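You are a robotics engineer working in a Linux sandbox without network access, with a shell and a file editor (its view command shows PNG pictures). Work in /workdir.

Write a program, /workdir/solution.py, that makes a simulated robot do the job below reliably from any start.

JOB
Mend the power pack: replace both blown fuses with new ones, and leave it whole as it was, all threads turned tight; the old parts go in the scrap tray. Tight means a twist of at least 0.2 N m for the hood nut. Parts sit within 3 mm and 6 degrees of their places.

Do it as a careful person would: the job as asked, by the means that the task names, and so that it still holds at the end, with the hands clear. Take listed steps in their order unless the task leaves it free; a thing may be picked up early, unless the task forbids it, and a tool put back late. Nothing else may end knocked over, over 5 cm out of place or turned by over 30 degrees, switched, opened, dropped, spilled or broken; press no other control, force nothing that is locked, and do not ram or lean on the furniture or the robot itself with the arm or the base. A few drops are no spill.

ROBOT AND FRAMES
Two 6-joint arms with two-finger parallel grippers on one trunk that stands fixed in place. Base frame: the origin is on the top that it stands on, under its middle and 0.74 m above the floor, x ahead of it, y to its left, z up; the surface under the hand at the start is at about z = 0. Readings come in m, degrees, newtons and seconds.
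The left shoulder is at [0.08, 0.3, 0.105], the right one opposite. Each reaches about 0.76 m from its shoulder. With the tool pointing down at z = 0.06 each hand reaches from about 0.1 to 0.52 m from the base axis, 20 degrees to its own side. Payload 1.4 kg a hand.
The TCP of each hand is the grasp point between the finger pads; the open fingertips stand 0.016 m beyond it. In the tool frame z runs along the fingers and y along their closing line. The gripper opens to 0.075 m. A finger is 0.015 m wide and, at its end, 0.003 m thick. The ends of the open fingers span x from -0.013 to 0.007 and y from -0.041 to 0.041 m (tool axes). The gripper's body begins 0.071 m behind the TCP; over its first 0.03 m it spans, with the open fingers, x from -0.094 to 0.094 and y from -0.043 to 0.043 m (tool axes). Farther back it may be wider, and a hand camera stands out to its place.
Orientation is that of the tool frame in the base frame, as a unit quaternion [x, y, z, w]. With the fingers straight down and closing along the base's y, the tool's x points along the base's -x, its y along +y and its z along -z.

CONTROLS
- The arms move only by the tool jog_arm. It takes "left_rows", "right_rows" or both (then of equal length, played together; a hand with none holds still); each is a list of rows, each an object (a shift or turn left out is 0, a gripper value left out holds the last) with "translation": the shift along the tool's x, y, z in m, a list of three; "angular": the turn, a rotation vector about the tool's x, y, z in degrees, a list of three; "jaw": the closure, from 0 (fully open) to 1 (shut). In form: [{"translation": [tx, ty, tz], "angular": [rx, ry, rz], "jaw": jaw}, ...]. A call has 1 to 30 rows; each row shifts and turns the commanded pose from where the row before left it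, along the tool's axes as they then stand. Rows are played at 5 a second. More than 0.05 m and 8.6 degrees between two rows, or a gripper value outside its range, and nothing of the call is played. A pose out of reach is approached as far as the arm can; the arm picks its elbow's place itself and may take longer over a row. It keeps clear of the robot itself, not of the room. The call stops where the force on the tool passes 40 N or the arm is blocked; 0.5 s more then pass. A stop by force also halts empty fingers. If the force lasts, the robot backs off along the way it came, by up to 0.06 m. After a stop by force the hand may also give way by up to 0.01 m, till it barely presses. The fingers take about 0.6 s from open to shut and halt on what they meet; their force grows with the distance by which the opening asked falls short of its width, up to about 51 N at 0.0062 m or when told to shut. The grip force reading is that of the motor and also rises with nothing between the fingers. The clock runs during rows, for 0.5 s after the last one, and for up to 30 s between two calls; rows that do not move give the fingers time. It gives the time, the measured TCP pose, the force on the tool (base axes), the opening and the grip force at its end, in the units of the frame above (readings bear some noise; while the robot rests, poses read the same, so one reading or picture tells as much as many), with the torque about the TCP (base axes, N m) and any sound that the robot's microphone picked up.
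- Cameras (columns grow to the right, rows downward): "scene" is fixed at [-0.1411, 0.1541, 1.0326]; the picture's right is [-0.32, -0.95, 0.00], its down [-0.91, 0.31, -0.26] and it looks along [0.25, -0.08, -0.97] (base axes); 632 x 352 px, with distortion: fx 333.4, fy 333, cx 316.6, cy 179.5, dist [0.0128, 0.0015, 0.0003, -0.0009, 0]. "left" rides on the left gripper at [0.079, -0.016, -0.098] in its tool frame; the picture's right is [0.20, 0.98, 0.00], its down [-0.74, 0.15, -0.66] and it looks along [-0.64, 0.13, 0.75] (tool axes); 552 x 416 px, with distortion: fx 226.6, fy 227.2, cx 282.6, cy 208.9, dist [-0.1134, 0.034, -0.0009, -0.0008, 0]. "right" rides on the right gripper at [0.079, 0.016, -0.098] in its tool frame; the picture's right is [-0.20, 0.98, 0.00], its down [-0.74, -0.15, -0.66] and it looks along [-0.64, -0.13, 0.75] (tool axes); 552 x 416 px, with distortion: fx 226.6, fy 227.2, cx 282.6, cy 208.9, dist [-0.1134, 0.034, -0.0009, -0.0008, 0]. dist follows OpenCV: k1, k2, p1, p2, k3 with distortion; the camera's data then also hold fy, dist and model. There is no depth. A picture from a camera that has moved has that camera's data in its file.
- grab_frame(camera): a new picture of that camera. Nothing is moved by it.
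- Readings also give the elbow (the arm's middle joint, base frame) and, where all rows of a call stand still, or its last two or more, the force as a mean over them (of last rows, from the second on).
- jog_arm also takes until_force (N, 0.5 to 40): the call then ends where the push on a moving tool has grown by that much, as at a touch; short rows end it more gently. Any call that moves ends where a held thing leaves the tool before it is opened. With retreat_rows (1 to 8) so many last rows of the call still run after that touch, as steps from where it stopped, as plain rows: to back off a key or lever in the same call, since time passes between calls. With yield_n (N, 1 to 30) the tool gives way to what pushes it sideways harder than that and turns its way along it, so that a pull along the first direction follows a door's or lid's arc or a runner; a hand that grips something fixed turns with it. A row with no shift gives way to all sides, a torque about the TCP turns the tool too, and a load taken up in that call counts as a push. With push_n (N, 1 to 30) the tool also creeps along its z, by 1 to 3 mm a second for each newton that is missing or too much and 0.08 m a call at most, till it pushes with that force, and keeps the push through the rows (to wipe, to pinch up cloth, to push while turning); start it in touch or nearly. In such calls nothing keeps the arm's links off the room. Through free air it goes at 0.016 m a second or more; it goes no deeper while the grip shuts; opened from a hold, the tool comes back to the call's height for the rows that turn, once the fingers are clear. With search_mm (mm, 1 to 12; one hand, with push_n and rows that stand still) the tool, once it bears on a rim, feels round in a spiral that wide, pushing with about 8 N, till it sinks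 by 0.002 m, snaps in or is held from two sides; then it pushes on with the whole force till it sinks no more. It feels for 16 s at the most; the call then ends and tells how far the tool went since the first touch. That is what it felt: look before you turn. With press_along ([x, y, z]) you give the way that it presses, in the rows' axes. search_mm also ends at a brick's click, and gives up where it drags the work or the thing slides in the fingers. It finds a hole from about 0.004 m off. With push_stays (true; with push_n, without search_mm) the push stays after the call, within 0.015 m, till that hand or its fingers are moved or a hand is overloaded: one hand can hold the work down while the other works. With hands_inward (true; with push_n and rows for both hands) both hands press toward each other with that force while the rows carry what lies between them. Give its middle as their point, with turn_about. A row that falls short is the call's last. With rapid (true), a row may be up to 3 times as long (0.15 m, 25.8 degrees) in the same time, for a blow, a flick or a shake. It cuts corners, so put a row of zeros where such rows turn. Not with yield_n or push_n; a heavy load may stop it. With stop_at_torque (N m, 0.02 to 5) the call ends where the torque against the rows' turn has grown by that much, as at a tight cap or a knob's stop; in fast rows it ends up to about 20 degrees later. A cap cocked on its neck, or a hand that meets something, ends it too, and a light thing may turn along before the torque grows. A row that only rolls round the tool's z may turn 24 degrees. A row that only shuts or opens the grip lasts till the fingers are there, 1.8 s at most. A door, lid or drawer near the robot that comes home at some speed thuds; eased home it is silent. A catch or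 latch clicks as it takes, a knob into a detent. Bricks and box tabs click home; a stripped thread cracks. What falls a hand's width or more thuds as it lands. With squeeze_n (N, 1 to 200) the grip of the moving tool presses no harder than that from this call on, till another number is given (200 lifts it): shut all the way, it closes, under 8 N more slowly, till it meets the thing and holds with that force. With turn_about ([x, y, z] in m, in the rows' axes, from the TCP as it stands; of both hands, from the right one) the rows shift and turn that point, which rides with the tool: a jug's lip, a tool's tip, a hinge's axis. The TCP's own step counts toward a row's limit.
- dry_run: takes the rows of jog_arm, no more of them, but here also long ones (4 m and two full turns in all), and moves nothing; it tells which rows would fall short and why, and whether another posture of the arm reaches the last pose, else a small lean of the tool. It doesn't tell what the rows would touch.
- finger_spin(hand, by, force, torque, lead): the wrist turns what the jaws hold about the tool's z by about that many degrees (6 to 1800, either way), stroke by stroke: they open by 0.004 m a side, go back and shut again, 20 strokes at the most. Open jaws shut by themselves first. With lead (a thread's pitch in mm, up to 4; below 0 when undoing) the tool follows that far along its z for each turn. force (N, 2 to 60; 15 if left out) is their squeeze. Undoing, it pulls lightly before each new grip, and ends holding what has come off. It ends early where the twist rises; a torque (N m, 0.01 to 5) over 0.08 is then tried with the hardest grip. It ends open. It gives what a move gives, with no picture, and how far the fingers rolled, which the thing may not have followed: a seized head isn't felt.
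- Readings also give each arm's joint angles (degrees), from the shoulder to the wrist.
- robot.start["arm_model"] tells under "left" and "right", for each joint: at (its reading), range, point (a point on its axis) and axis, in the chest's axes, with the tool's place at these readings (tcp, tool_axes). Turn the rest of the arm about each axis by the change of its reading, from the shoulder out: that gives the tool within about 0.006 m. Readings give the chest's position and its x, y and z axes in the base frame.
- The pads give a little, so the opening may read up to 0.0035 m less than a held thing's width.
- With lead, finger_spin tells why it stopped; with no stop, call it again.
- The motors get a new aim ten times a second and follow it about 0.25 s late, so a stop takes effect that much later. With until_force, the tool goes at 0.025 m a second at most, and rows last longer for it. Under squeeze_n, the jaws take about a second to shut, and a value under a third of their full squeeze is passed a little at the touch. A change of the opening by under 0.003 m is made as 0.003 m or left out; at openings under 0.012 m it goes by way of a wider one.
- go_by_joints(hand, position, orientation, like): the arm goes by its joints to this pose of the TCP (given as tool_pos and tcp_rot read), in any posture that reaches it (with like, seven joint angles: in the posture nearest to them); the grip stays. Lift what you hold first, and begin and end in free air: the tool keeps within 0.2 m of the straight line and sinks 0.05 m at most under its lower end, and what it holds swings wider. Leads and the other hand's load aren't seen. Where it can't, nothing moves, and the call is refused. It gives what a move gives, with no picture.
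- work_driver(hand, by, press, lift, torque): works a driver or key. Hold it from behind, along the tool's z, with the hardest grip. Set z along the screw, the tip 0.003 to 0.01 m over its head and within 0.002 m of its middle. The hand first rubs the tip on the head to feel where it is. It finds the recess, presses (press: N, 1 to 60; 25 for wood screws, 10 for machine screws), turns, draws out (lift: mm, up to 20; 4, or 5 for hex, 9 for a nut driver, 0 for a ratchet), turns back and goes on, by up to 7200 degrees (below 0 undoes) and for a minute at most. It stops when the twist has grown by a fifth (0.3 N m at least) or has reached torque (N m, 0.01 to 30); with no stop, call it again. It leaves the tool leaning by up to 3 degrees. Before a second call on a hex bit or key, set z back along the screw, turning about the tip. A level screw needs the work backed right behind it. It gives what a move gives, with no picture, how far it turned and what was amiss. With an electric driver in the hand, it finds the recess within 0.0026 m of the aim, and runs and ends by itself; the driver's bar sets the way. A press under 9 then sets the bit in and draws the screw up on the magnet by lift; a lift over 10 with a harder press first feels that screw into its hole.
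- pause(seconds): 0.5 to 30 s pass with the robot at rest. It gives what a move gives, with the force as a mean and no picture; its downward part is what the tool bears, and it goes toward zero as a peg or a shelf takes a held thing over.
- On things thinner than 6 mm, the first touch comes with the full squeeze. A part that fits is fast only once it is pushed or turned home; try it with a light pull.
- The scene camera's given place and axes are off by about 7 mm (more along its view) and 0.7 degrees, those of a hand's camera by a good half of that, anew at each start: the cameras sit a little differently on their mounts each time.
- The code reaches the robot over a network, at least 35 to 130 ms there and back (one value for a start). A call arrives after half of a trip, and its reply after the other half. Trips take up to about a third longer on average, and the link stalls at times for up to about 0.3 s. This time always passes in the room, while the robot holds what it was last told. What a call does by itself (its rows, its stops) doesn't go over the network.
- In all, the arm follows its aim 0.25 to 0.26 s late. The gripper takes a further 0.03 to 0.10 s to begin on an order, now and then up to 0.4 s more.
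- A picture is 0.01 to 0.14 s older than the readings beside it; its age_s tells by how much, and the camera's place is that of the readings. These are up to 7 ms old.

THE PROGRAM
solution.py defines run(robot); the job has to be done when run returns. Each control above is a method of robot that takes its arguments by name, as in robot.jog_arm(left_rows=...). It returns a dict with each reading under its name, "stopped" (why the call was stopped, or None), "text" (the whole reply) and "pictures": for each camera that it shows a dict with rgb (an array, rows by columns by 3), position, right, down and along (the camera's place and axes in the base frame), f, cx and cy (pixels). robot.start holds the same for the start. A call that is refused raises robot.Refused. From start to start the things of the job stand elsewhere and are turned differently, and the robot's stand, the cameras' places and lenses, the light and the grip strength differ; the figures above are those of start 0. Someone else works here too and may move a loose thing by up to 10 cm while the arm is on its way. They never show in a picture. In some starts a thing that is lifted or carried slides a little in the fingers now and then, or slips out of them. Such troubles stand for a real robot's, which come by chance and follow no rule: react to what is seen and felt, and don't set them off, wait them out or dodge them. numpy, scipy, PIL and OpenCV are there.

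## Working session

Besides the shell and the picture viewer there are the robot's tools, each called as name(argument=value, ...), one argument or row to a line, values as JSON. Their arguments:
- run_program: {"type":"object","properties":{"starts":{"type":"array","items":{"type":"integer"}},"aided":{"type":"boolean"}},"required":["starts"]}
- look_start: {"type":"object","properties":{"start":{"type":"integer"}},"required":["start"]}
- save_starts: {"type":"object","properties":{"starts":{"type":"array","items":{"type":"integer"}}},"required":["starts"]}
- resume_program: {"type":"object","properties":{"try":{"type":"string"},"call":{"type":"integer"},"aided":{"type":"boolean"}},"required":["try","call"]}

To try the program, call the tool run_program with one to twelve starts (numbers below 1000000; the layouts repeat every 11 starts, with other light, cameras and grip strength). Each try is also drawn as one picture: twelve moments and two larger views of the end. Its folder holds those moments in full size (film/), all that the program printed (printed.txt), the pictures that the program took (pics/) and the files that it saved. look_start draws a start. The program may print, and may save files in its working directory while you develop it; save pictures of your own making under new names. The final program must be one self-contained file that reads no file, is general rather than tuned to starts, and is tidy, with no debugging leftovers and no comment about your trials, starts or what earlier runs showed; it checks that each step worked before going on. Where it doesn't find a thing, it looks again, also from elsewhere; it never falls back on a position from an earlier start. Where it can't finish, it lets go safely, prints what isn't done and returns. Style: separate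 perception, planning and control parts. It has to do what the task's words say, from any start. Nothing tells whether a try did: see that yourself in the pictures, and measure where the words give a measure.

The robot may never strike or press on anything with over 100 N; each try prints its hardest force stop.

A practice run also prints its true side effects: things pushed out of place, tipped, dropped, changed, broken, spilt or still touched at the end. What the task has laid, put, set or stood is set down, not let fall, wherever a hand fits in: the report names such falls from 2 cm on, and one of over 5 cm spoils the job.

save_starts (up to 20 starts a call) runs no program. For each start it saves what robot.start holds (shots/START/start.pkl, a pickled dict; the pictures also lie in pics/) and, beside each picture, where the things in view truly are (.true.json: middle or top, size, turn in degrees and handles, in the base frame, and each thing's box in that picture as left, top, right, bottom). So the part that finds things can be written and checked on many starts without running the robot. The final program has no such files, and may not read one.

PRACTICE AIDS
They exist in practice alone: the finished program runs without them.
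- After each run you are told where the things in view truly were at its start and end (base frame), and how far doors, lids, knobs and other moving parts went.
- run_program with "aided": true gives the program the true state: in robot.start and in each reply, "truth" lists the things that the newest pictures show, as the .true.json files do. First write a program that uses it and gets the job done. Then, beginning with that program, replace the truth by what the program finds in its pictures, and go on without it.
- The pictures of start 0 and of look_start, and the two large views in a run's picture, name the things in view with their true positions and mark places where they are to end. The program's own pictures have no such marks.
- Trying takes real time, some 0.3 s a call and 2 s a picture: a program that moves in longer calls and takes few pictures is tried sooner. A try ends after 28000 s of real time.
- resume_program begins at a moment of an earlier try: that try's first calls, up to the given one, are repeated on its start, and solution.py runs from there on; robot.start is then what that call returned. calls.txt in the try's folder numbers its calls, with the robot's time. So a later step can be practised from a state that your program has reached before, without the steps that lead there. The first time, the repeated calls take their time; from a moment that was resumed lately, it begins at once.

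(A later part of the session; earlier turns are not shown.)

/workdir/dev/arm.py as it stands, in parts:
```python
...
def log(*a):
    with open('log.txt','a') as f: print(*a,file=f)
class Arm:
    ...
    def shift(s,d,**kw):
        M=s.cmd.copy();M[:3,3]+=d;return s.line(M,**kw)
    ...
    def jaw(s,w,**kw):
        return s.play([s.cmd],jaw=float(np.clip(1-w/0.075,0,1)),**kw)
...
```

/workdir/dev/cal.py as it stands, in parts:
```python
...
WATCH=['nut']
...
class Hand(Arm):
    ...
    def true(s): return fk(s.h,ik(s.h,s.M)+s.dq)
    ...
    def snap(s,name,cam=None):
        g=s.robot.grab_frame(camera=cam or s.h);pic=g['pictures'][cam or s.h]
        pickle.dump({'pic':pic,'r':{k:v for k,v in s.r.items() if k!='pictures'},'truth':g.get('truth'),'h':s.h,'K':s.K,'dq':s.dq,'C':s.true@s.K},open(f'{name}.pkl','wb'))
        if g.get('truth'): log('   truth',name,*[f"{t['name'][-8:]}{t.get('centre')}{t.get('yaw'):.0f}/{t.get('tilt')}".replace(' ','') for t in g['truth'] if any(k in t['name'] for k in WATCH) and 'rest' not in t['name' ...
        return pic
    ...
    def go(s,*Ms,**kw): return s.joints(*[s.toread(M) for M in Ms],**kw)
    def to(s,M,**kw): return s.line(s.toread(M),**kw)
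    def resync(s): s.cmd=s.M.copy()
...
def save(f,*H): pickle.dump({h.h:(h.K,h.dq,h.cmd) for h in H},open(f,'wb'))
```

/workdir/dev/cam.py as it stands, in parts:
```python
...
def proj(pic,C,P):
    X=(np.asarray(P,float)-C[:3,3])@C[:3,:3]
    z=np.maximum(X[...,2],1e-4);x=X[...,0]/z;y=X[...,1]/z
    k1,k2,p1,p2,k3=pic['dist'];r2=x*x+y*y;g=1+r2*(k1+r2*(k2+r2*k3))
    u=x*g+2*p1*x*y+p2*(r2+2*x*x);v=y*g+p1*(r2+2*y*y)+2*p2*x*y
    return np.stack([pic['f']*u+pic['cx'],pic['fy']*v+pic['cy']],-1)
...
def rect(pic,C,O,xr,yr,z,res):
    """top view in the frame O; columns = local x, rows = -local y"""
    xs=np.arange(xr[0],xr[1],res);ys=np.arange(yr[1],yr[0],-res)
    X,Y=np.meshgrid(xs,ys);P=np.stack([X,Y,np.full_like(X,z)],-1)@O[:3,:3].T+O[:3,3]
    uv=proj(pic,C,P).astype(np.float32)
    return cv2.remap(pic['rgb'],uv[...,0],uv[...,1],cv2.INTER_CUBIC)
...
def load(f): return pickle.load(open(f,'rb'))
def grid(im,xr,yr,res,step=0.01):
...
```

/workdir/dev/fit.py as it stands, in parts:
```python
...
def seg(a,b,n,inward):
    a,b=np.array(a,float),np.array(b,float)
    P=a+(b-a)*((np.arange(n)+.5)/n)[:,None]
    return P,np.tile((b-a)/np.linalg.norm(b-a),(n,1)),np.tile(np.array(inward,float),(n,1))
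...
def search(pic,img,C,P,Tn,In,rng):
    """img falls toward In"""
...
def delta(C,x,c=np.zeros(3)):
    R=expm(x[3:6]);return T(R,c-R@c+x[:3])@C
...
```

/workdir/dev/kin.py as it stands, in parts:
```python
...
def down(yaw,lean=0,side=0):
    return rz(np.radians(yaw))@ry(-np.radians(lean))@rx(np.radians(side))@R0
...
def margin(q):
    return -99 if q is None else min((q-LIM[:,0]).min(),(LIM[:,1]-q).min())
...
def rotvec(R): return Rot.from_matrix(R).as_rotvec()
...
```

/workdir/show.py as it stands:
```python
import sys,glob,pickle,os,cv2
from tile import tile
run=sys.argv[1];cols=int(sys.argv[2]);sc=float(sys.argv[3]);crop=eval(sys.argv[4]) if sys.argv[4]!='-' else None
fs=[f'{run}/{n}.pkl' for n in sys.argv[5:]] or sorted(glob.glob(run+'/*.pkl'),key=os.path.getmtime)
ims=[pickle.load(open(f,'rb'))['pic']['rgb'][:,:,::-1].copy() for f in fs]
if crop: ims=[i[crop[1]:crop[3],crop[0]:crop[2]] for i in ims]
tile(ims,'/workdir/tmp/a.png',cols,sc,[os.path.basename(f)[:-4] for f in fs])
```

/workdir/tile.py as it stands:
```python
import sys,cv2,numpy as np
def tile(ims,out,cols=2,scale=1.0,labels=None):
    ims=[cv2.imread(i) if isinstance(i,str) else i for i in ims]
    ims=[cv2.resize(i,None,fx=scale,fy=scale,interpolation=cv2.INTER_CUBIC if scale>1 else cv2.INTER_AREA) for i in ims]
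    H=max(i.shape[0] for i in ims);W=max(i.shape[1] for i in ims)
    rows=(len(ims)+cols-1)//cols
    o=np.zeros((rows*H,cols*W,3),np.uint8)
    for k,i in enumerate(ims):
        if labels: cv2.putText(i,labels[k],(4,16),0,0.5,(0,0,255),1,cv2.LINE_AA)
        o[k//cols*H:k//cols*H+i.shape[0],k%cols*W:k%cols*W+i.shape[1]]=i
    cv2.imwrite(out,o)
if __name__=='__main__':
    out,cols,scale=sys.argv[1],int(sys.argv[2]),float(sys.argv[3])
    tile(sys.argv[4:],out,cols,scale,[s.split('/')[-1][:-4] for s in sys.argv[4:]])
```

View /workdir/tmp/a.png

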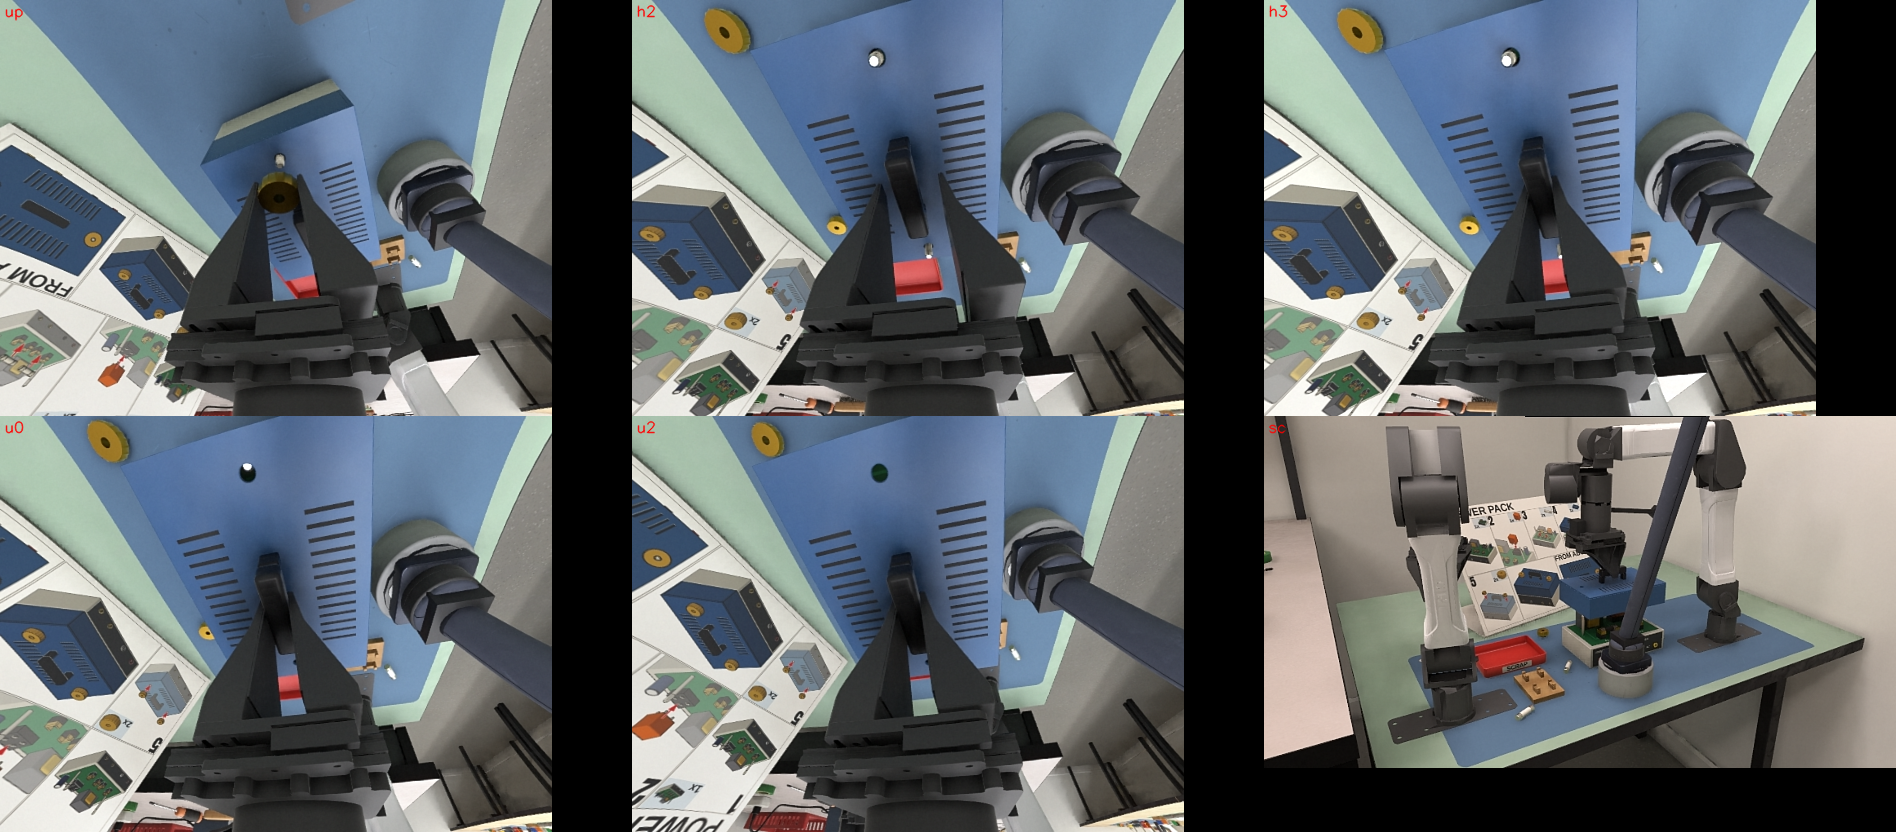

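```bash
cd /workdir; cat > solution.py <<'EOF'
import sys; sys.path.insert(0,'/workdir/dev')
from cal import *
import cal
cal.WATCH[:]=['nut','chassis','hood','fuse','relay']
def run(robot):
    L=Hand(robot,'left','/workdir/runs/012_start6/s4.p');L.resync()
    R=Hand(robot,'right','/workdir/runs/012_start6/s4.p');R.resync()
    R.to(T(down(90),[0.16,-0.2,0.177]))
    R.to(T(down(90),[0.2,-0.33,0.17]))
    R.to(T(down(90),[0.2,-0.33,0.078]))
    R.shift([0,0,-0.02],until_force=3,step=0.004);R.resync();R.snap('d0')
    R.jaw(0.04);R.shift([0,0,0.09]);R.snap('d1')
    for k,(y,p) in enumerate([(90,[0.135,-0.06,0.16]),(0,[0.135,-0.06,0.16]),(170,[0.12,-0.06,0.15]),(90,[0.107,-0.089,0.13])]):
        R.go(T(down(y),p));R.snap(f'R{k}')
    R.go(T(down(60),[0.2,-0.3,0.17]))
    for k,(y,p) in enumerate([(-90,[0.135,-0.04,0.14]),(-90,[0.107,-0.031,0.13]),(-90,[0.107,-0.031,0.10])]):
        L.go(T(down(y),p),jaw=1-0.025/0.075);L.snap(f'L{k}')
    L.snap('sc','scene')
    save('s5.p',L,R)
EOF
python3 - <<'EOF'
import sys; sys.path.insert(0,'/workdir/dev')
from cal import *
for h,y,p in [('right',90,[0.16,-0.2,0.177]),('right',90,[0.2,-0.33,0.17]),('right',90,[0.2,-0.33,0.06]),('right',0,[0.135,-0.06,0.16]),('right',170,[0.12,-0.06,0.15]),('left',-90,[0.135,-0.04,0.14]),('left',-90,[0.107,-0.089,0.13]),('left',90,[0.107,-0.089,0.13])]:
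    q=ik(h,T(down(y),p));print(h,y,p,q,margin(q))
EOF
```

```text
right 90 [0.16, -0.2, 0.177] [ 55.2222 -19.6453 108.7862  90.8592  90.     -34.7778] -2.8591667347232317
right 90 [0.2, -0.33, 0.17] [  5.7106 -27.3734 114.8188  92.5546  90.     -84.2894] -4.554604765176251
right 90 [0.2, -0.33, 0.06] [  5.7106 -29.2771 141.0087  68.2683  90.     -84.2894] 19.731655095354938
right 0 [0.135, -0.06, 0.16] [63.6263 -0.5223 97.1525 83.3698 90.     63.6263] 4.6301711325623955
right 170 [0.12, -0.06, 0.15] [ 86.1493  -5.0091 103.6959  81.3131  90.     -83.8507] 6.686885785804748
left -90 [0.135, -0.04, 0.14] [ 78.9485  27.6313  66.6807  85.688   90.     -11.0515] 2.3120299520737433
left -90 [0.107, -0.089, 0.13] [83.8051 40.592  48.276  91.132  90.     -6.1949] -3.1320011125365994
left 90 [0.107, -0.089, 0.13] [ 82.2422  16.7898  84.1182  79.092   90.     172.2422] -54.24224515466918
```

```bash
cd /workdir; sed -i 's/R.to(T(down(90),\[0.16,-0.2,0.177\]))/R.to(T(down(90),[0.21,-0.15,0.172]));R.to(T(down(90),[0.22,-0.26,0.15]))/; s/\[0.2,-0.33,0.17\]/[0.2,-0.33,0.13]/; s/R.go(T(down(60),\[0.2,-0.3,0.17\]))/R.go(T(down(30),[0.22,-0.3,0.15]))/; s/R.shift(\[0,0,0.09\])/R.shift([0,0,0.07])/' solution.py; cat solution.py
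```

```text
import sys; sys.path.insert(0,'/workdir/dev')
from cal import *
import cal
cal.WATCH[:]=['nut','chassis','hood','fuse','relay']
def run(robot):
    L=Hand(robot,'left','/workdir/runs/012_start6/s4.p');L.resync()
    R=Hand(robot,'right','/workdir/runs/012_start6/s4.p');R.resync()
    R.to(T(down(90),[0.21,-0.15,0.172]));R.to(T(down(90),[0.22,-0.26,0.15]))
    R.to(T(down(90),[0.2,-0.33,0.13]))
    R.to(T(down(90),[0.2,-0.33,0.078]))
    R.shift([0,0,-0.02],until_force=3,step=0.004);R.resync();R.snap('d0')
    R.jaw(0.04);R.shift([0,0,0.07]);R.snap('d1')
    for k,(y,p) in enumerate([(90,[0.135,-0.06,0.16]),(0,[0.135,-0.06,0.16]),(170,[0.12,-0.06,0.15]),(90,[0.107,-0.089,0.13])]):
        R.go(T(down(y),p));R.snap(f'R{k}')
    R.go(T(down(30),[0.22,-0.3,0.15]))
    for k,(y,p) in enumerate([(-90,[0.135,-0.04,0.14]),(-90,[0.107,-0.031,0.13]),(-90,[0.107,-0.031,0.10])]):
        L.go(T(down(y),p),jaw=1-0.025/0.075);L.snap(f'L{k}')
    L.snap('sc','scene')
    save('s5.p',L,R)
```

resume_program(
  try="012_start6",
  call=217,
  aided=true,
)

```text
start 6: the program ran to its end; ended at 368 s after 25 calls; force stops 0; side effects: none; picture: runs/013_start6/film.png
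truly, at the start (base frame, m): power pack hood middle [0.135, -0.06, 0.082], turned -90.0 degrees; new fuse middle [0.0, 0.2, 0.005], turned 114.0 degrees; new fuse middle [0.1, 0.066, 0.005], turned 141.0 degrees; hood nut middle [0.135, 0.012, 0.097], turned -90.0 degrees; scrap tray top [0.19, 0.155, 0.004], turned -90.0 degrees; scrap tray middle [0.19, 0.155, 0.011], turned -90.0 degrees; power pack leaflet middle [0.454, -0.019, 0.133], turned -76.0 degrees; nail brush middle [0.46, 0.62, 0.137], turned -10.0 degrees; power pack chassis middle [0.135, -0.06, 0.051], turned -90.0 degrees; fuse rest middle [0.065, 0.145, 0.011], turned -90.0 degrees; cross screwdriver middle [0.62, 0.64, 0.135], turned -70.0 degrees
truly, at the end (base frame, m): power pack hood middle [0.203, -0.327, 0.036], turned -90.0 degrees; orange relay middle [0.169, -0.09, 0.067], turned -90.0 degrees; new fuse middle [0.0, 0.2, 0.005], turned 114.0 degrees; new fuse middle [0.1, 0.066, 0.005], turned 141.0 degrees; hood nut middle [0.258, 0.044, 0.007], turned -5.0 degrees; hood nut middle [0.255, -0.169, 0.007], turned -135.0 degrees; blown fuse middle [0.107, -0.031, 0.061], turned -90.0 degrees; blown fuse middle [0.107, -0.089, 0.061], turned -90.0 degrees; scrap tray top [0.19, 0.155, 0.004], turned -90.0 degrees; power pack chassis middle [0.135, -0.06, 0.051], turned -90.0 degrees; fuse rest middle [0.065, 0.145, 0.011], turned -90.0 degrees; scrap tray middle [0.19, 0.155, 0.011], turned -90.0 degrees; power pack leaflet middle [0.454, -0.019, 0.133], turned -76.0 degrees
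```

```bash
cd /workdir; cat runs/013_start6/log.txt | sed 's/chassis[^ ]*//; s/newfuse[^ ]*//g' | cut -c1-250; python3 show.py runs/013_start6 3 1.1 - d1 R0 R1 R2 R3 L0 L1 L2 sc; tail -1 runs/013_start6/calls.txt; python3 -c "
import pickle
for t in pickle.load(open('runs/013_start6/R0.pkl','rb'))['truth']: print(t)"
```

```text
[338.6]  r p [ 0.2093 -0.1437  0.1736] cmd-p [-0.8  0.2  1.9] [ 0.6 -0.4  0.1] q [ 52.8  -5.5  98.4  85.3  89.4 -36.7] F [-0.9  1.  -0.8] T [-0.04, -0.04, -0.03] w 0.0137 50.7  
[340.4]  r p [ 0.2209 -0.2561  0.1511] cmd-p [1.2 1.9 1.6] [ 0.1 -0.7  0.2] q [ 27.9 -20.7 115.2  83.6  89.2 -61.5] F [ 0.5  0.7 -0.7] T [-0.06, -0.03, -0.06] w 0.0137 51.5  
[341.8]  r p [ 0.202  -0.3268  0.1324] cmd-p [2.5 0.8 0.2] [ 0.1 -0.7  0.2] q [  6.3 -30.3 124.9  83.6  89.4 -83. ] F [1.8 1.2 0.1] T [-0.04, 0.0, -0.05] w 0.0137 50.8  
[343.0]  r p [ 0.2037 -0.3266  0.0807] cmd-p [ 2.   0.8 -0.1] [ 0.  -0.5  0.2] q [  6.2 -30.9 136.9  71.9  89.5 -83.1] F [-0.2 -1.4 -0.4] T [0.01, 0.04, 0.03] w 0.0137 51.0  
[344.4]  r p [ 0.2032 -0.3282  0.0725] cmd-p [  2.5   2.4 -11.9] [ 0.3 -0.6  0.3] q [  5.9 -30.8 138.8  70.1  89.6 -83.4] F [-0.6  1.3 -0.9] T [-0.06, 0.0, 0.0] w 0.0137 50.8 stopped in row 4 (right hand): the force on the tool changed by as much as 
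   truth d0 ackhood[0.203,-0.326,0.038]-90/1 gerelay[0.169,-0.09,0.067]-90/0   hoodnut[0.258,0.044,0.007]-5/0 ownfuse[0.107,-0.031,0.061]-90/0 ownfuse[0.107,-0.089,0.061]-90/0 
[345.4]  r p [ 0.2037 -0.3281  0.0729] cmd-p [-0.5 -0.1 -0.4] [0.  0.5 0.1] q [  6.  -31.2 138.9  69.9  89.7 -83.3] F [-0.2  0.4 -0.3] T [-0.02, 0.01, 0.0] w 0.0396 0.0  
[346.8]  r p [ 0.2046 -0.3279  0.1427] cmd-p [-1.4 -0.3 -0.2] [ 0.   0.5 -0.2] q [  5.9 -30.  122.4  85.1  89.7 -83.8] F [-0.8  1.5 -1. ] T [-0.01, -0.02, -0.04] w 0.0396 0.0  
   truth d1 ackhood[0.203,-0.327,0.036]-90/0 gerelay[0.169,-0.09,0.067]-90/0   hoodnut[0.258,0.044,0.007]-5/0 hoodnut[0.255,-0.169,0.007]-135/0 ownfuse[0.107,-0.031,0.061]-90/0 
[349.8]  r p [ 0.1294 -0.0566  0.166 ] cmd-p [ 1.1  2.5 -1.8] [ 0.1  0.7 -0.2] q [ 76.4   3.4  91.4  82.6  90.1 -13.4] F [-1.5 -2.2 -1.4] T [0.02, 0.03, 0.05] w 0.0396 0.0  
   truth R0 ackhood[0.203,-0.327,0.036]-90/0 gerelay[0.169,-0.09,0.067]-90/0   hoodnut[0.258,0.044,0.007]-5/0 hoodnut[0.255,-0.169,0.007]-135/0 ownfuse[0.107,-0.031,0.061]-90/0 ownfuse[0.107,-0.089,0.061]-90/0 
[352.9]  r p [ 0.1319 -0.0529  0.1659] cmd-p [ 0.5 -0.4 -0.6] [ 0.1  0.6 -0.5] q [64.9 -1.6 96.7 82.3 90.  64.7] F [-0.3  0.3 -1.2] T [0.08, 0.03, 0.0] w 0.0396 0.1  
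   truth R1 ackhood[0.203,-0.327,0.036]-90/0 gerelay[0.169,-0.09,0.067]-90/0   hoodnut[0.258,0.044,0.007]-5/0 hoodnut[0.255,-0.169,0.007]-135/0 ownfuse[0.107,-0.031,0.061]-90/0 ownfuse[0.107,-0.089,0.061]-90/0 
[358.0]  r p [ 0.1175 -0.0549  0.1553] cmd-p [-2.2 -0.2 -0.6] [ 0.   0.4 -0.1] q [ 86.6  -6.1 103.4  80.2  89.8 -83.1] F [ 0.9  0.  -0.2] T [-0.04, -0.03, -0.03] w 0.0396 0.1  
   truth R2 ackhood[0.203,-0.327,0.036]-90/0 gerelay[0.169,-0.09,0.067]-90/0   hoodnut[0.258,0.044,0.007]-5/0 ownfuse[0.107,-0.031,0.061]-90/0 ownfuse[0.107,-0.089,0.061]-90/0 
[360.6]  r p [ 0.102  -0.0825  0.135 ] cmd-p [ 0.6 -0.3 -1.4] [-0.1  0.7 -0.5] q [ 81.   -4.1 105.9  75.4  90.2  -9.1] F [0.5 2.2 1.4] T [-0.02, 0.07, 0.05] w 0.0396 0.0  
   truth R3 ackhood[0.203,-0.327,0.036]-90/0 gerelay[0.169,-0.09,0.067]-90/0   hoodnut[0.258,0.044,0.007]-5/0 hoodnut[0.255,-0.169,0.007]-135/0 ownfuse[0.107,-0.031,0.061]-90/0 ownfuse[0.107,-0.089,0.061]-90/0 
[363.1]  r p [ 0.2262 -0.2947  0.1534] cmd-p [-2.  -0.2 -1. ] [ 0.4  0.8 -0.3] q [  7.5 -16.9 112.   81.7  89.9 -22.3] F [3.2 0.9 1.7] T [-0.04, -0.01, -0.04] w 0.0396 0.1  
[366.3]  l p [ 0.1433 -0.0349  0.145 ] cmd-p [ 0.  -1.4 -1.3] [ 0.2 -0.1  0.1] q [ 77.8  27.3  66.1  87.1  89.6 -15.7] F [-0.5  4.8 -2.4] T [-0.03, -0.01, -0.03] w 0.0241 0.0  
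   truth L0 ackhood[0.203,-0.327,0.036]-90/0 gerelay[0.169,-0.09,0.067]-90/0   hoodnut[0.258,0.044,0.007]-5/0 hoodnut[0.255,-0.169,0.007]-135/0 ownfuse[0.107,-0.031,0.061]-90/0 ownfuse[0.107,-0.089,0.061]-90/0 
[367.1]  l p [ 0.1152 -0.0295  0.1327] cmd-p [0.2 1.5 1.2] [-0.1 -0.3  0.2] q [ 81.8  24.6  73.   83.3  89.5 -11.8] F [ 1.3 -5.   1.2] T [0.04, -0.02, -0.02] w 0.0241 0.1  
   truth L1 ackhood[0.203,-0.327,0.036]-90/0 gerelay[0.169,-0.09,0.067]-90/0   hoodnut[0.258,0.044,0.007]-5/0 hoodnut[0.255,-0.169,0.007]-135/0 ownfuse[0.107,-0.031,0.061]-90/0 ownfuse[0.107,-0.089,0.061]-90/0 
[368.0]  l p [ 0.1155 -0.0302  0.1035] cmd-p [-0.1  1.7  0.4] [ 0.1 -0.1  0.3] q [ 81.8  24.2  80.2  76.2  89.5 -11.8] F [ 0.5 -1.7  2.2] T [0.04, 0.03, 0.0] w 0.0241 0.0  
   truth L2 ackhood[0.203,-0.327,0.036]-90/0 gerelay[0.169,-0.09,0.067]-90/0   hoodnut[0.258,0.044,0.007]-5/0 hoodnut[0.255,-0.169,0.007]-135/0 ownfuse[0.107,-0.031,0.061]-90/0 ownfuse[0.107,-0.089,0.061]-90/0 
   truth sc ackhood[0.203,-0.327,0.036]-90/0 gerelay[0.169,-0.09,0.067]-90/0   hoodnut[0.258,0.044,0.007]-5/0 hoodnut[0.255,-0.169,0.007]-135/0 ownfuse[0.107,-0.031,0.061]-90/0 ownfuse[0.107,-0.089,0.061]-90/0 
242 368.1 s grab_frame
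{'name': 'power pack hood', 'centre': [0.203, -0.327, 0.036], 'size': [0.18, 0.12, 0.072], 'yaw': -90.0, 'tilt': 0, 'foot_top_z': [0.0, 0.072]}
{'name': 'orange relay', 'centre': [0.169, -0.09, 0.067], 'size': [0.028, 0.022, 0.034], 'yaw': -90.0, 'tilt': 0, 'foot_top_z': [0.05, 0.084]}
{'name': 'new fuse', 'centre': [0.0, 0.2, 0.005], 'size': [0.038, 0.01, 0.01], 'yaw': 114.0, 'tilt': 0, 'foot_top_z': [0.0, 0.01]}
{'name': 'new fuse', 'centre': [0.1, 0.066, 0.005], 'size': [0.038, 0.01, 0.01], 'yaw': 141.0, 'tilt': 0, 'foot_top_z': [0.0, 0.01]}
{'name': 'hood nut', 'centre': [0.258, 0.044, 0.007], 'size': [0.026, 0.026, 0.014], 'yaw': -5.0, 'tilt': 0, 'foot_top_z': [0.0, 0.014]}
{'name': 'hood nut', 'centre': [0.255, -0.169, 0.007], 'size': [0.026, 0.026, 0.014], 'yaw': -135.0, 'tilt': 0, 'foot_top_z': [0.0, 0.014]}
{'name': 'blown fuse', 'centre': [0.107, -0.031, 0.061], 'size': [0.038, 0.01, 0.01], 'yaw': -90.0, 'tilt': 0, 'foot_top_z': [0.057, 0.066]}
{'name': 'blown fuse', 'centre': [0.107, -0.089, 0.061], 'size': [0.038, 0.01, 0.01], 'yaw': -90.0, 'tilt': 0, 'foot_top_z': [0.057, 0.066]}
{'name': 'scrap tray', 'top': [0.19, 0.155, 0.004], 'size': [0.116, 0.086], 'yaw': -90.0}
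{'name': 'power pack chassis', 'centre': [0.135, -0.06, 0.051], 'size': [0.18, 0.12, 0.101], 'yaw': -90.0, 'tilt': 0, 'foot_top_z': [0.0, 0.101]}
{'name': 'scrap tray', 'centre': [0.19, 0.155, 0.011], 'size': [0.13, 0.1, 0.022], 'yaw': -90.0, 'tilt': 0, 'foot_top_z': [0.0, 0.022]}
{'name': 'fuse rest', 'centre': [0.065, 0.145, 0.011], 'size': [0.06, 0.09, 0.022], 'yaw': -90.0, 'tilt': 0, 'foot_top_z': [0.0, 0.022]}
{'name': 'power pack leaflet', 'centre': [0.454, -0.019, 0.133], 'size': [0.42, 0.193, 0.265], 'yaw': -76.0, 'tilt': 0, 'foot_top_z': [0.0, 0.265]}
```

View /workdir/tmp/a.png

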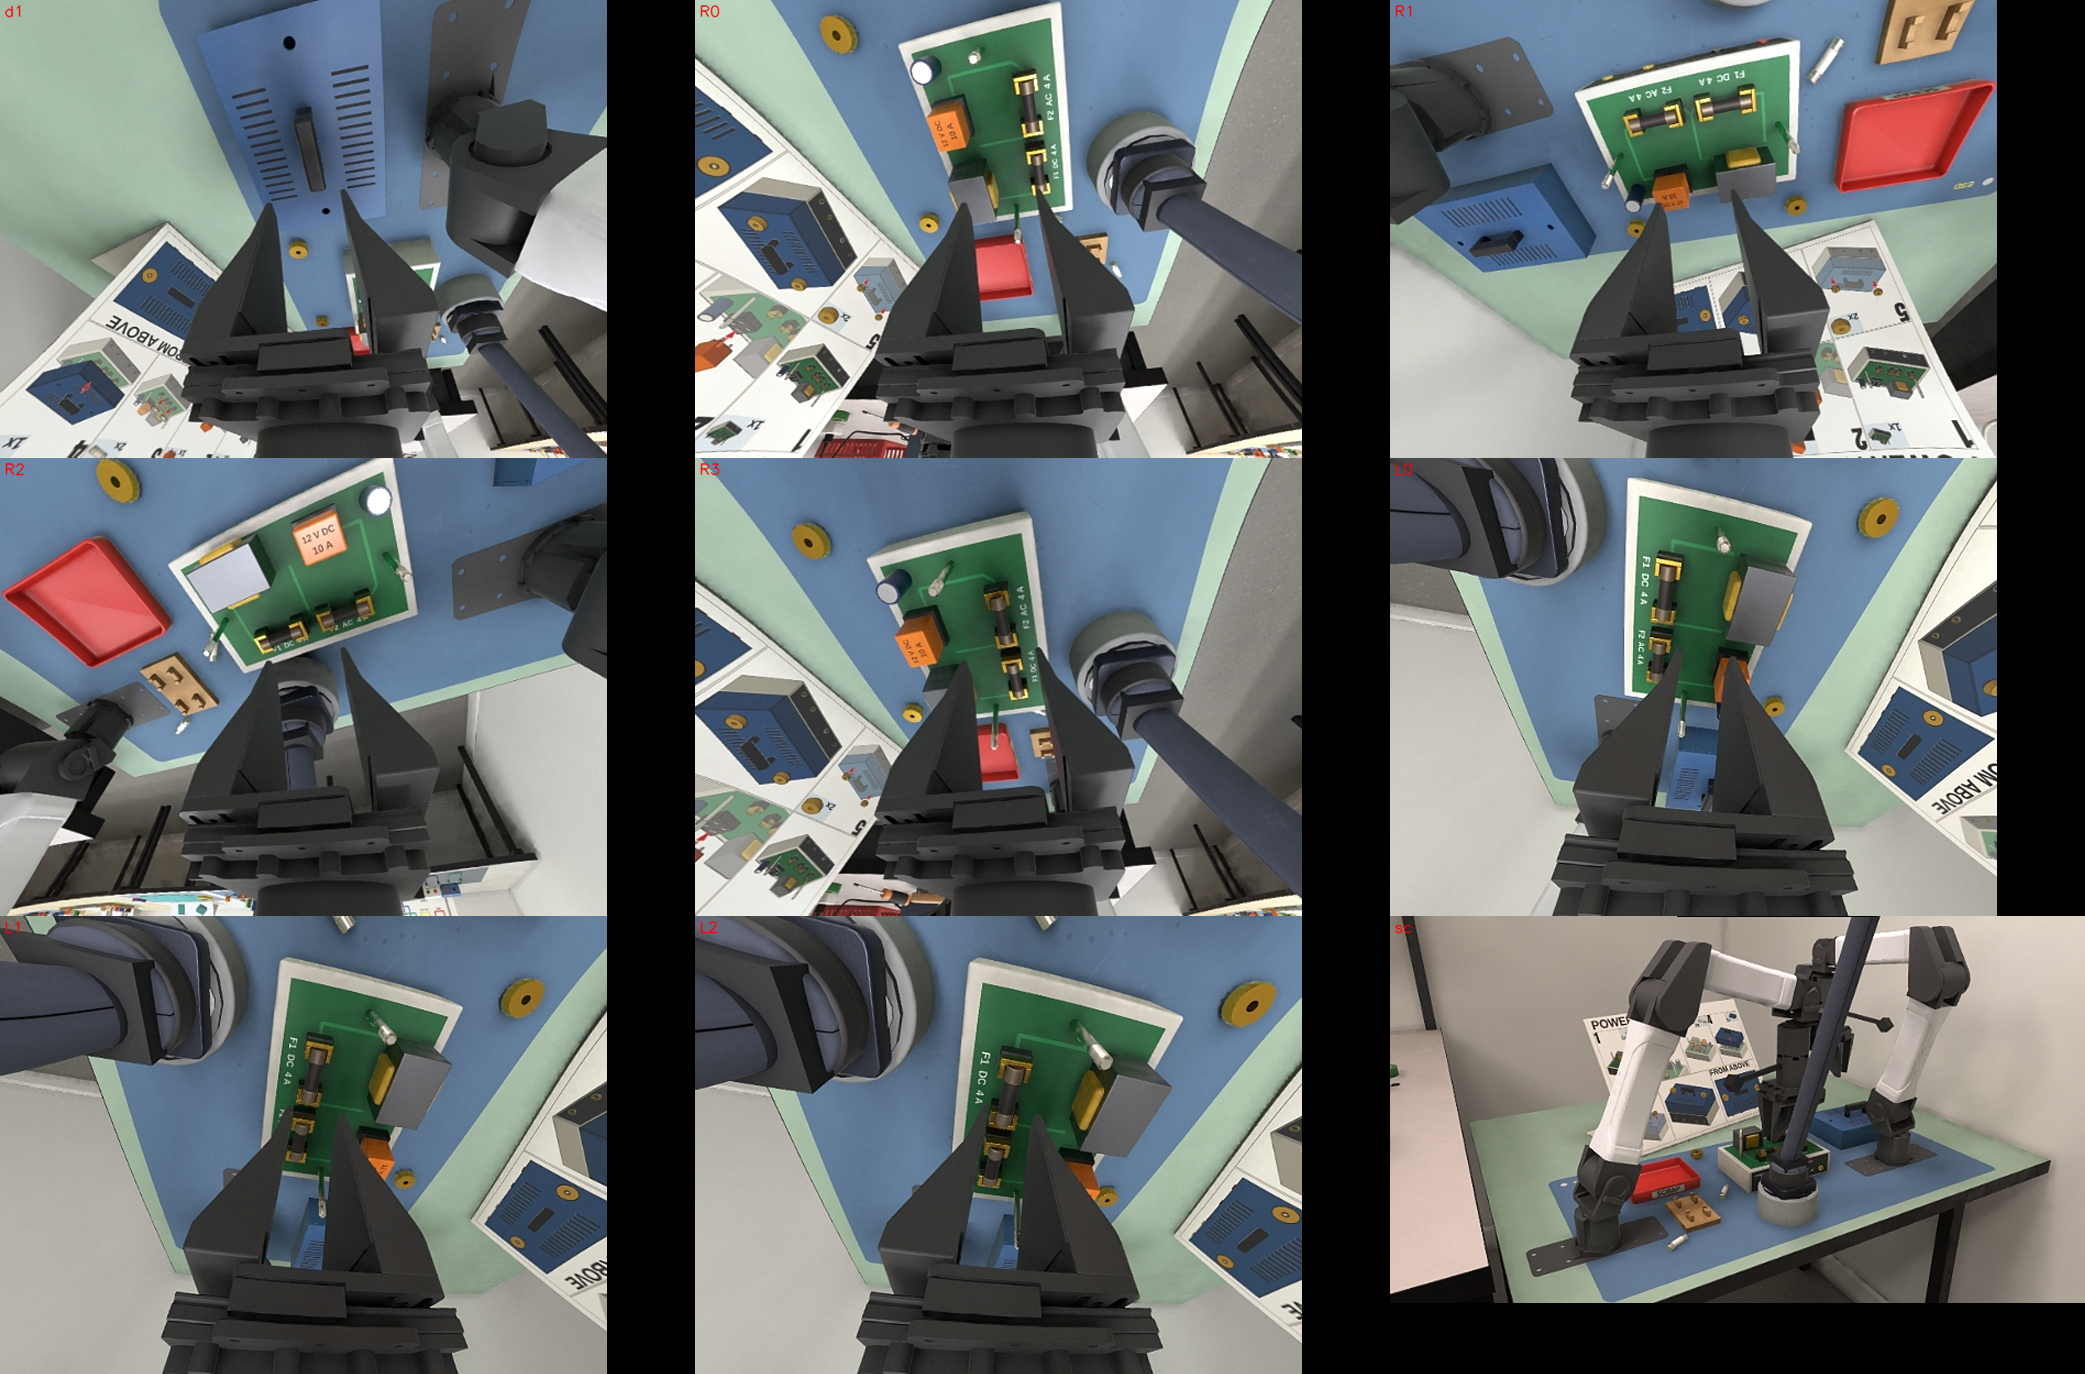

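```bash
cd /workdir; cat > tmp/t.py <<'EOF'
import sys; sys.path.insert(0,'/workdir/dev')
from cal import *
ims=[]
xr=(-.1,.1);yr=(-.07,.07);res=0.00022
for n in ['R0','R1','R2','R3','L0','L2']:
    d=load(f'runs/013_start6/{n}.pkl')
    ims.append(grid(rect(d['pic'],d['C'],PACK,xr,yr,0.046,res),xr,yr,res))
tile(ims,'tmp/a.png',2,1)
EOF
python3 tmp/t.py
```

```text
(no output)
```

View /workdir/tmp/a.png

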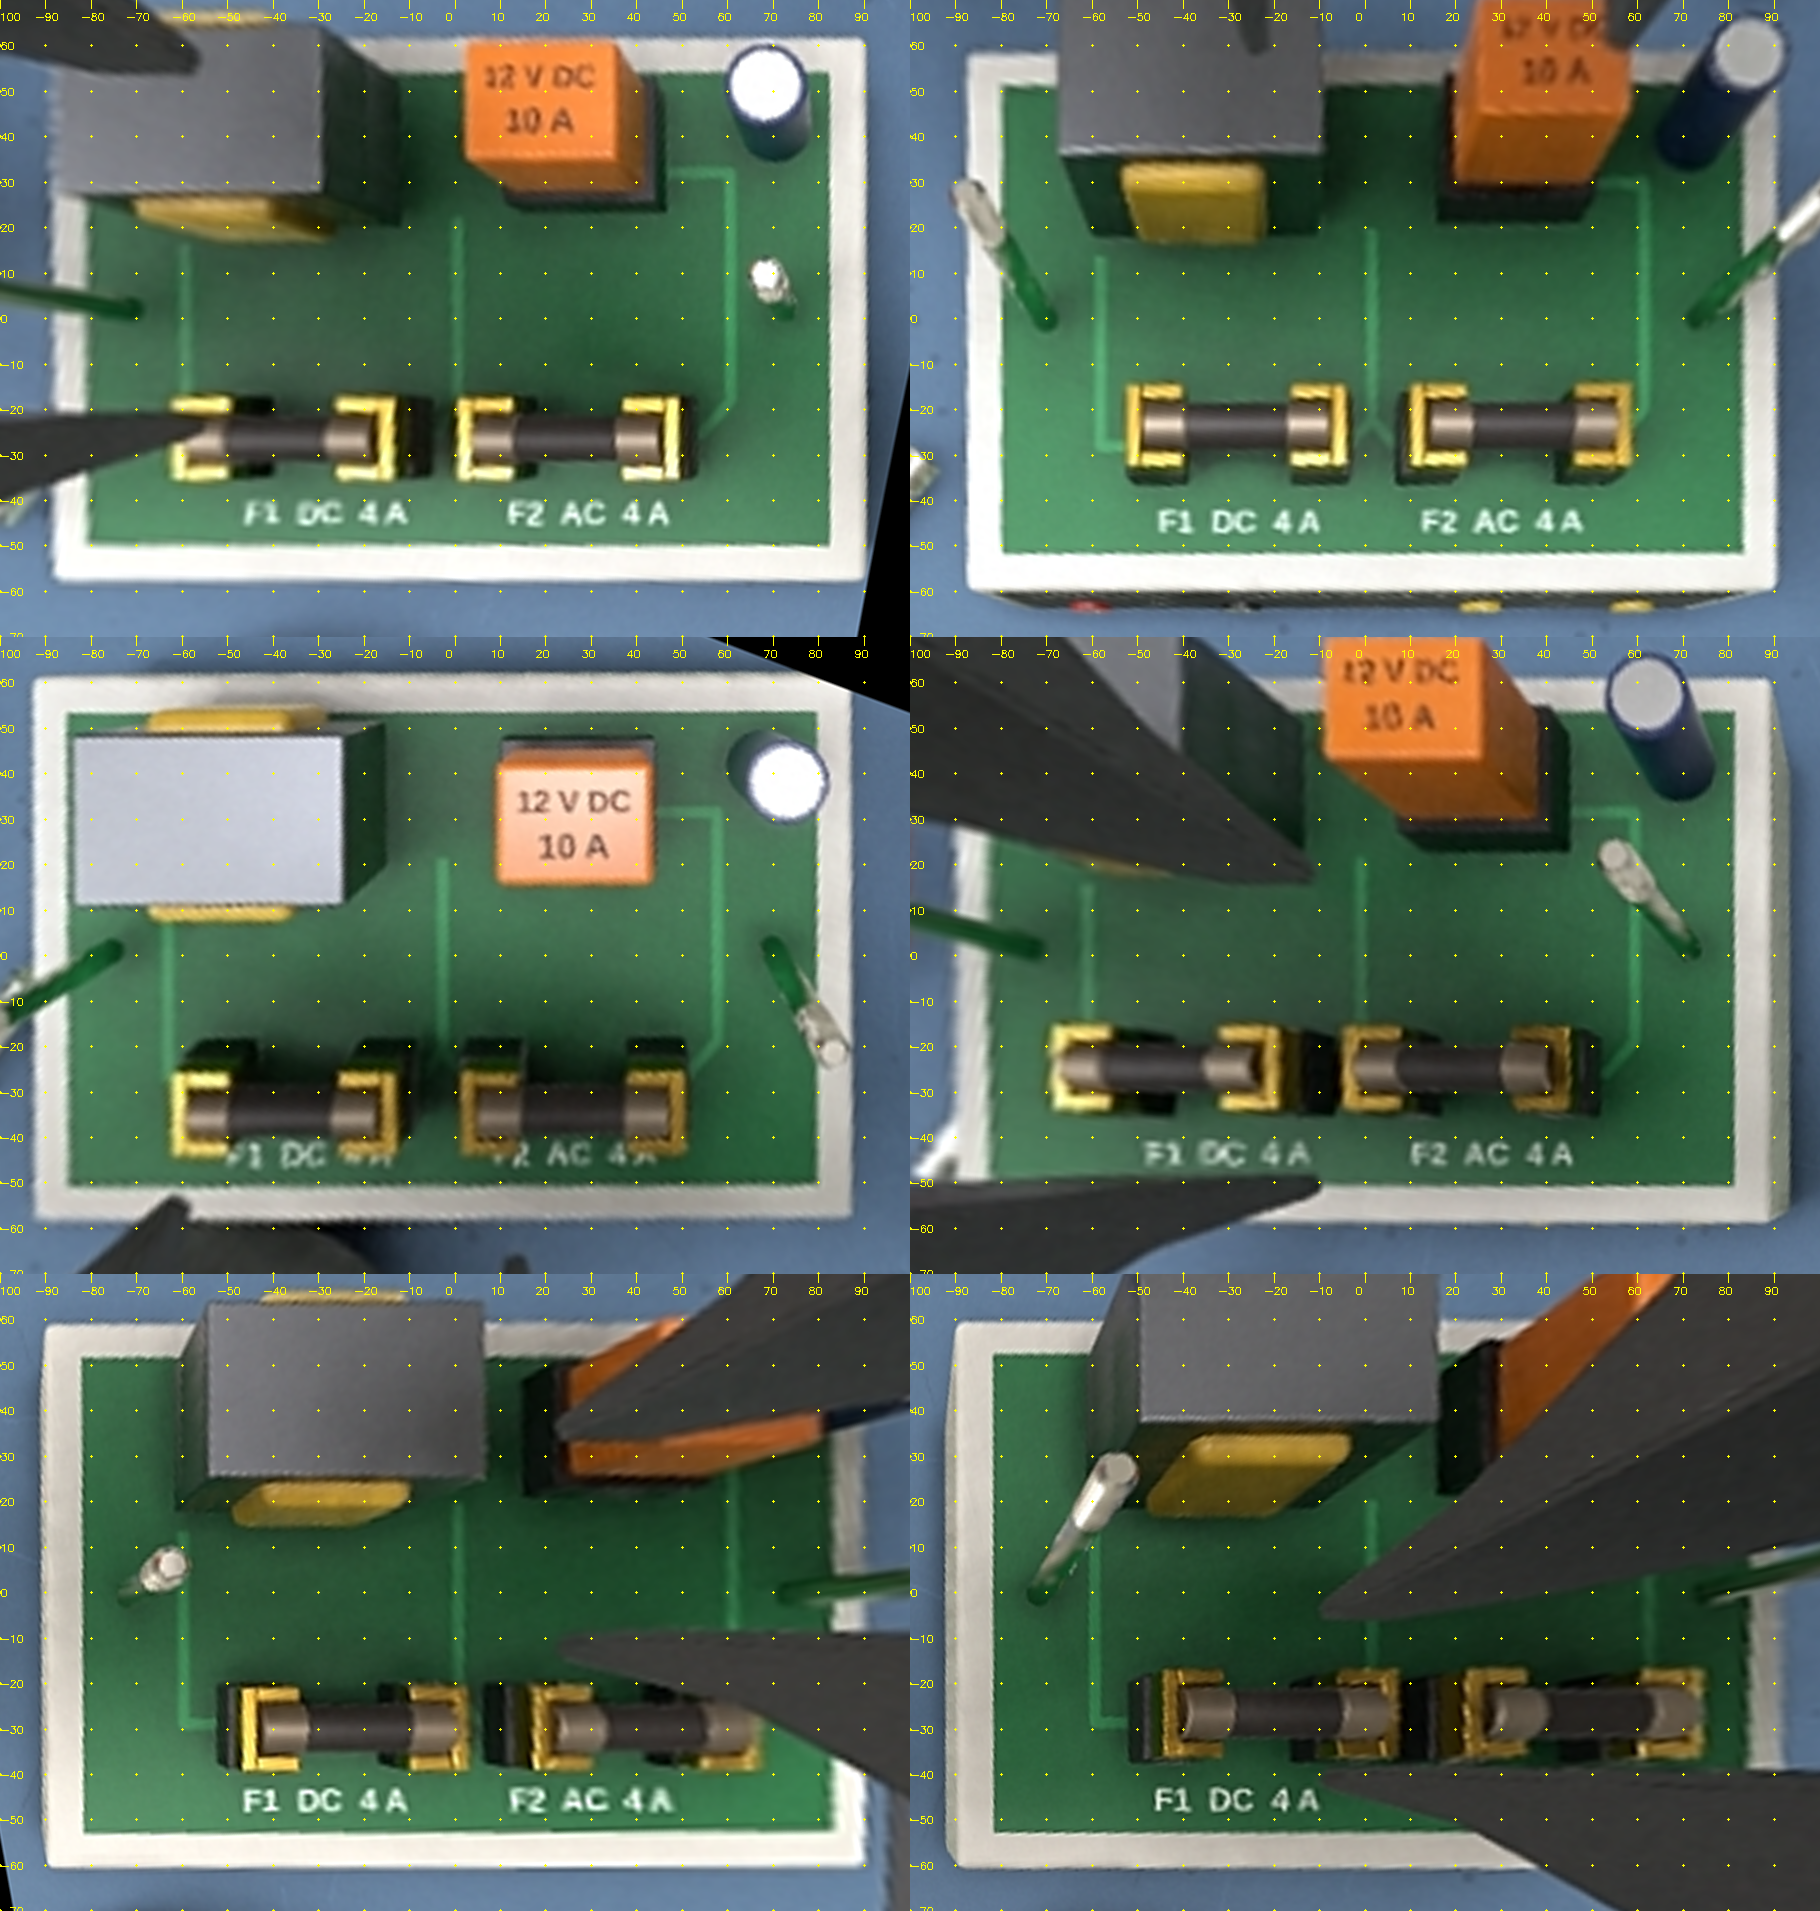

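```bash
cd /workdir; cat >> dev/cal.py <<'EOF'
def board_edges(z=0.046,a=0.082,b=0.052):
    E=[seg([-a+.003,-b,z],[a-.003,-b,z],50,[0,1,0]),seg([-a+.003,b,z],[a-.003,b,z],50,[0,-1,0]),seg([-a,-b+.003,z],[-a,b-.003,z],34,[1,0,0]),seg([a,-b+.003,z],[a,b-.003,z],34,[-1,0,0])]
    return [np.concatenate(e) for e in zip(*E)]
def refine_board(pic,C,O,E=None):
    P,Tn,In=E or board_edges()
    f=cv2.GaussianBlur(pic['rgb'].astype(np.float32),(0,0),0.5);img=f.mean(2)
    green=(f[...,1]-np.maximum(f[...,0],f[...,2]))/(f[...,1]+10)
    Cl=C0=inv(O)@C;x=np.zeros(6);c=C0[:3,3]
    for rng in (7,5,3,2,2):
        m,n,b=search(pic,img,Cl,P,Tn,In,rng)
        u=m+3.5*n;ok=(b>12)&(map_coordinates(green,[u[:,1],u[:,0]],order=1)>0.12)
        fn=lambda x:np.r_[((proj(pic,delta(C0,x,c),P[ok])-m[ok])*n[ok]).sum(1),x[:3]/0.003*.3,x[3:]/0.01*.3]
        r=least_squares(fn,x,loss='cauchy',f_scale=0.15*rng,x_scale=[1e-3]*3+[1e-2]*3);x=r.x
        Cl=delta(C0,x,c)
    return O@Cl,(P[ok],m[ok],n[ok],r.fun[:-6],In[ok])
def see_board(s,name,O=PACK):
    p=s.snap(name);C=s.true@s.K
    C,o=refine_board(p,C,O);M=C@inv(s.K)
    log('board',len(o[3]),np.median(abs(o[3])).round(2),'moved',((M[:3,3]-s.true[:3,3])*1e3).round(1),'true',M[:3,3],np.degrees(rotvec(M[:3,:3]@R0.T)).round(1))
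    s.dq=ik(s.h,M)-ik(s.h,s.M)
Hand.see_board=see_board
EOF
cat > tmp/t.py <<'EOF'
import sys; sys.path.insert(0,'/workdir/dev')
from cal import *
ims=[]
xr=(-.06,.06);yr=(-.045,-.01);res=0.00013
for n in ['R0','R1','R2','R3','L0','L1','L2']:
    d=load(f'runs/013_start6/{n}.pkl')
    C,o=refine_board(d['pic'],d['C'],PACK)
    print(n,len(o[3]),np.median(abs(o[3])).round(2),(C[:3,3]-d['C'][:3,3])*1e3,np.degrees(rotvec(C[:3,:3]@d['C'][:3,:3].T)),((C@inv(d['K']))[:3,3]-(d['C']@inv(d['K']))[:3,3])*1e3)
    for z in (0.061,0.065):
        ims.append(grid(rect(d['pic'],C,PACK,xr,yr,z,res),xr,yr,res,0.005))
tile(ims,'tmp/a.png',2,1)
EOF
python3 tmp/t.py
```

```text
R0 115 0.06 [-0.8972 -0.3277 -0.1457] [ 0.2208  0.3087 -0.0189] [-1.4184  0.0579  0.063 ]
R1 125 0.07 [-0.8449  0.1839  1.3209] [ 0.3676 -0.0987 -0.0109] [-0.6743  0.8169  1.3454]
R2 127 0.06 [-0.0403 -2.1731 -1.5832] [-0.1401  0.4656 -0.1286] [-0.7968 -2.2503 -1.0383]
R3 94 0.07 [-0.3618 -0.8125 -0.5072] [0.0679 0.2679 0.0208] [-0.8667 -0.6849 -0.5016]
L0 113 0.07 [ 1.3769 -0.0469 -1.1838] [ 0.0264  0.1481 -0.1805] [ 0.9103 -0.0553 -1.2589]
L1 95 0.06 [ 0.3079 -0.295  -2.1205] [ 0.1756 -0.2916 -0.1077] [ 0.6371 -0.0444 -2.2622]
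L2 88 0.08 [ 1.4703 -0.263  -1.5869] [ 0.1223  0.2563 -0.09  ] [ 0.9468 -0.0927 -1.8131]
```

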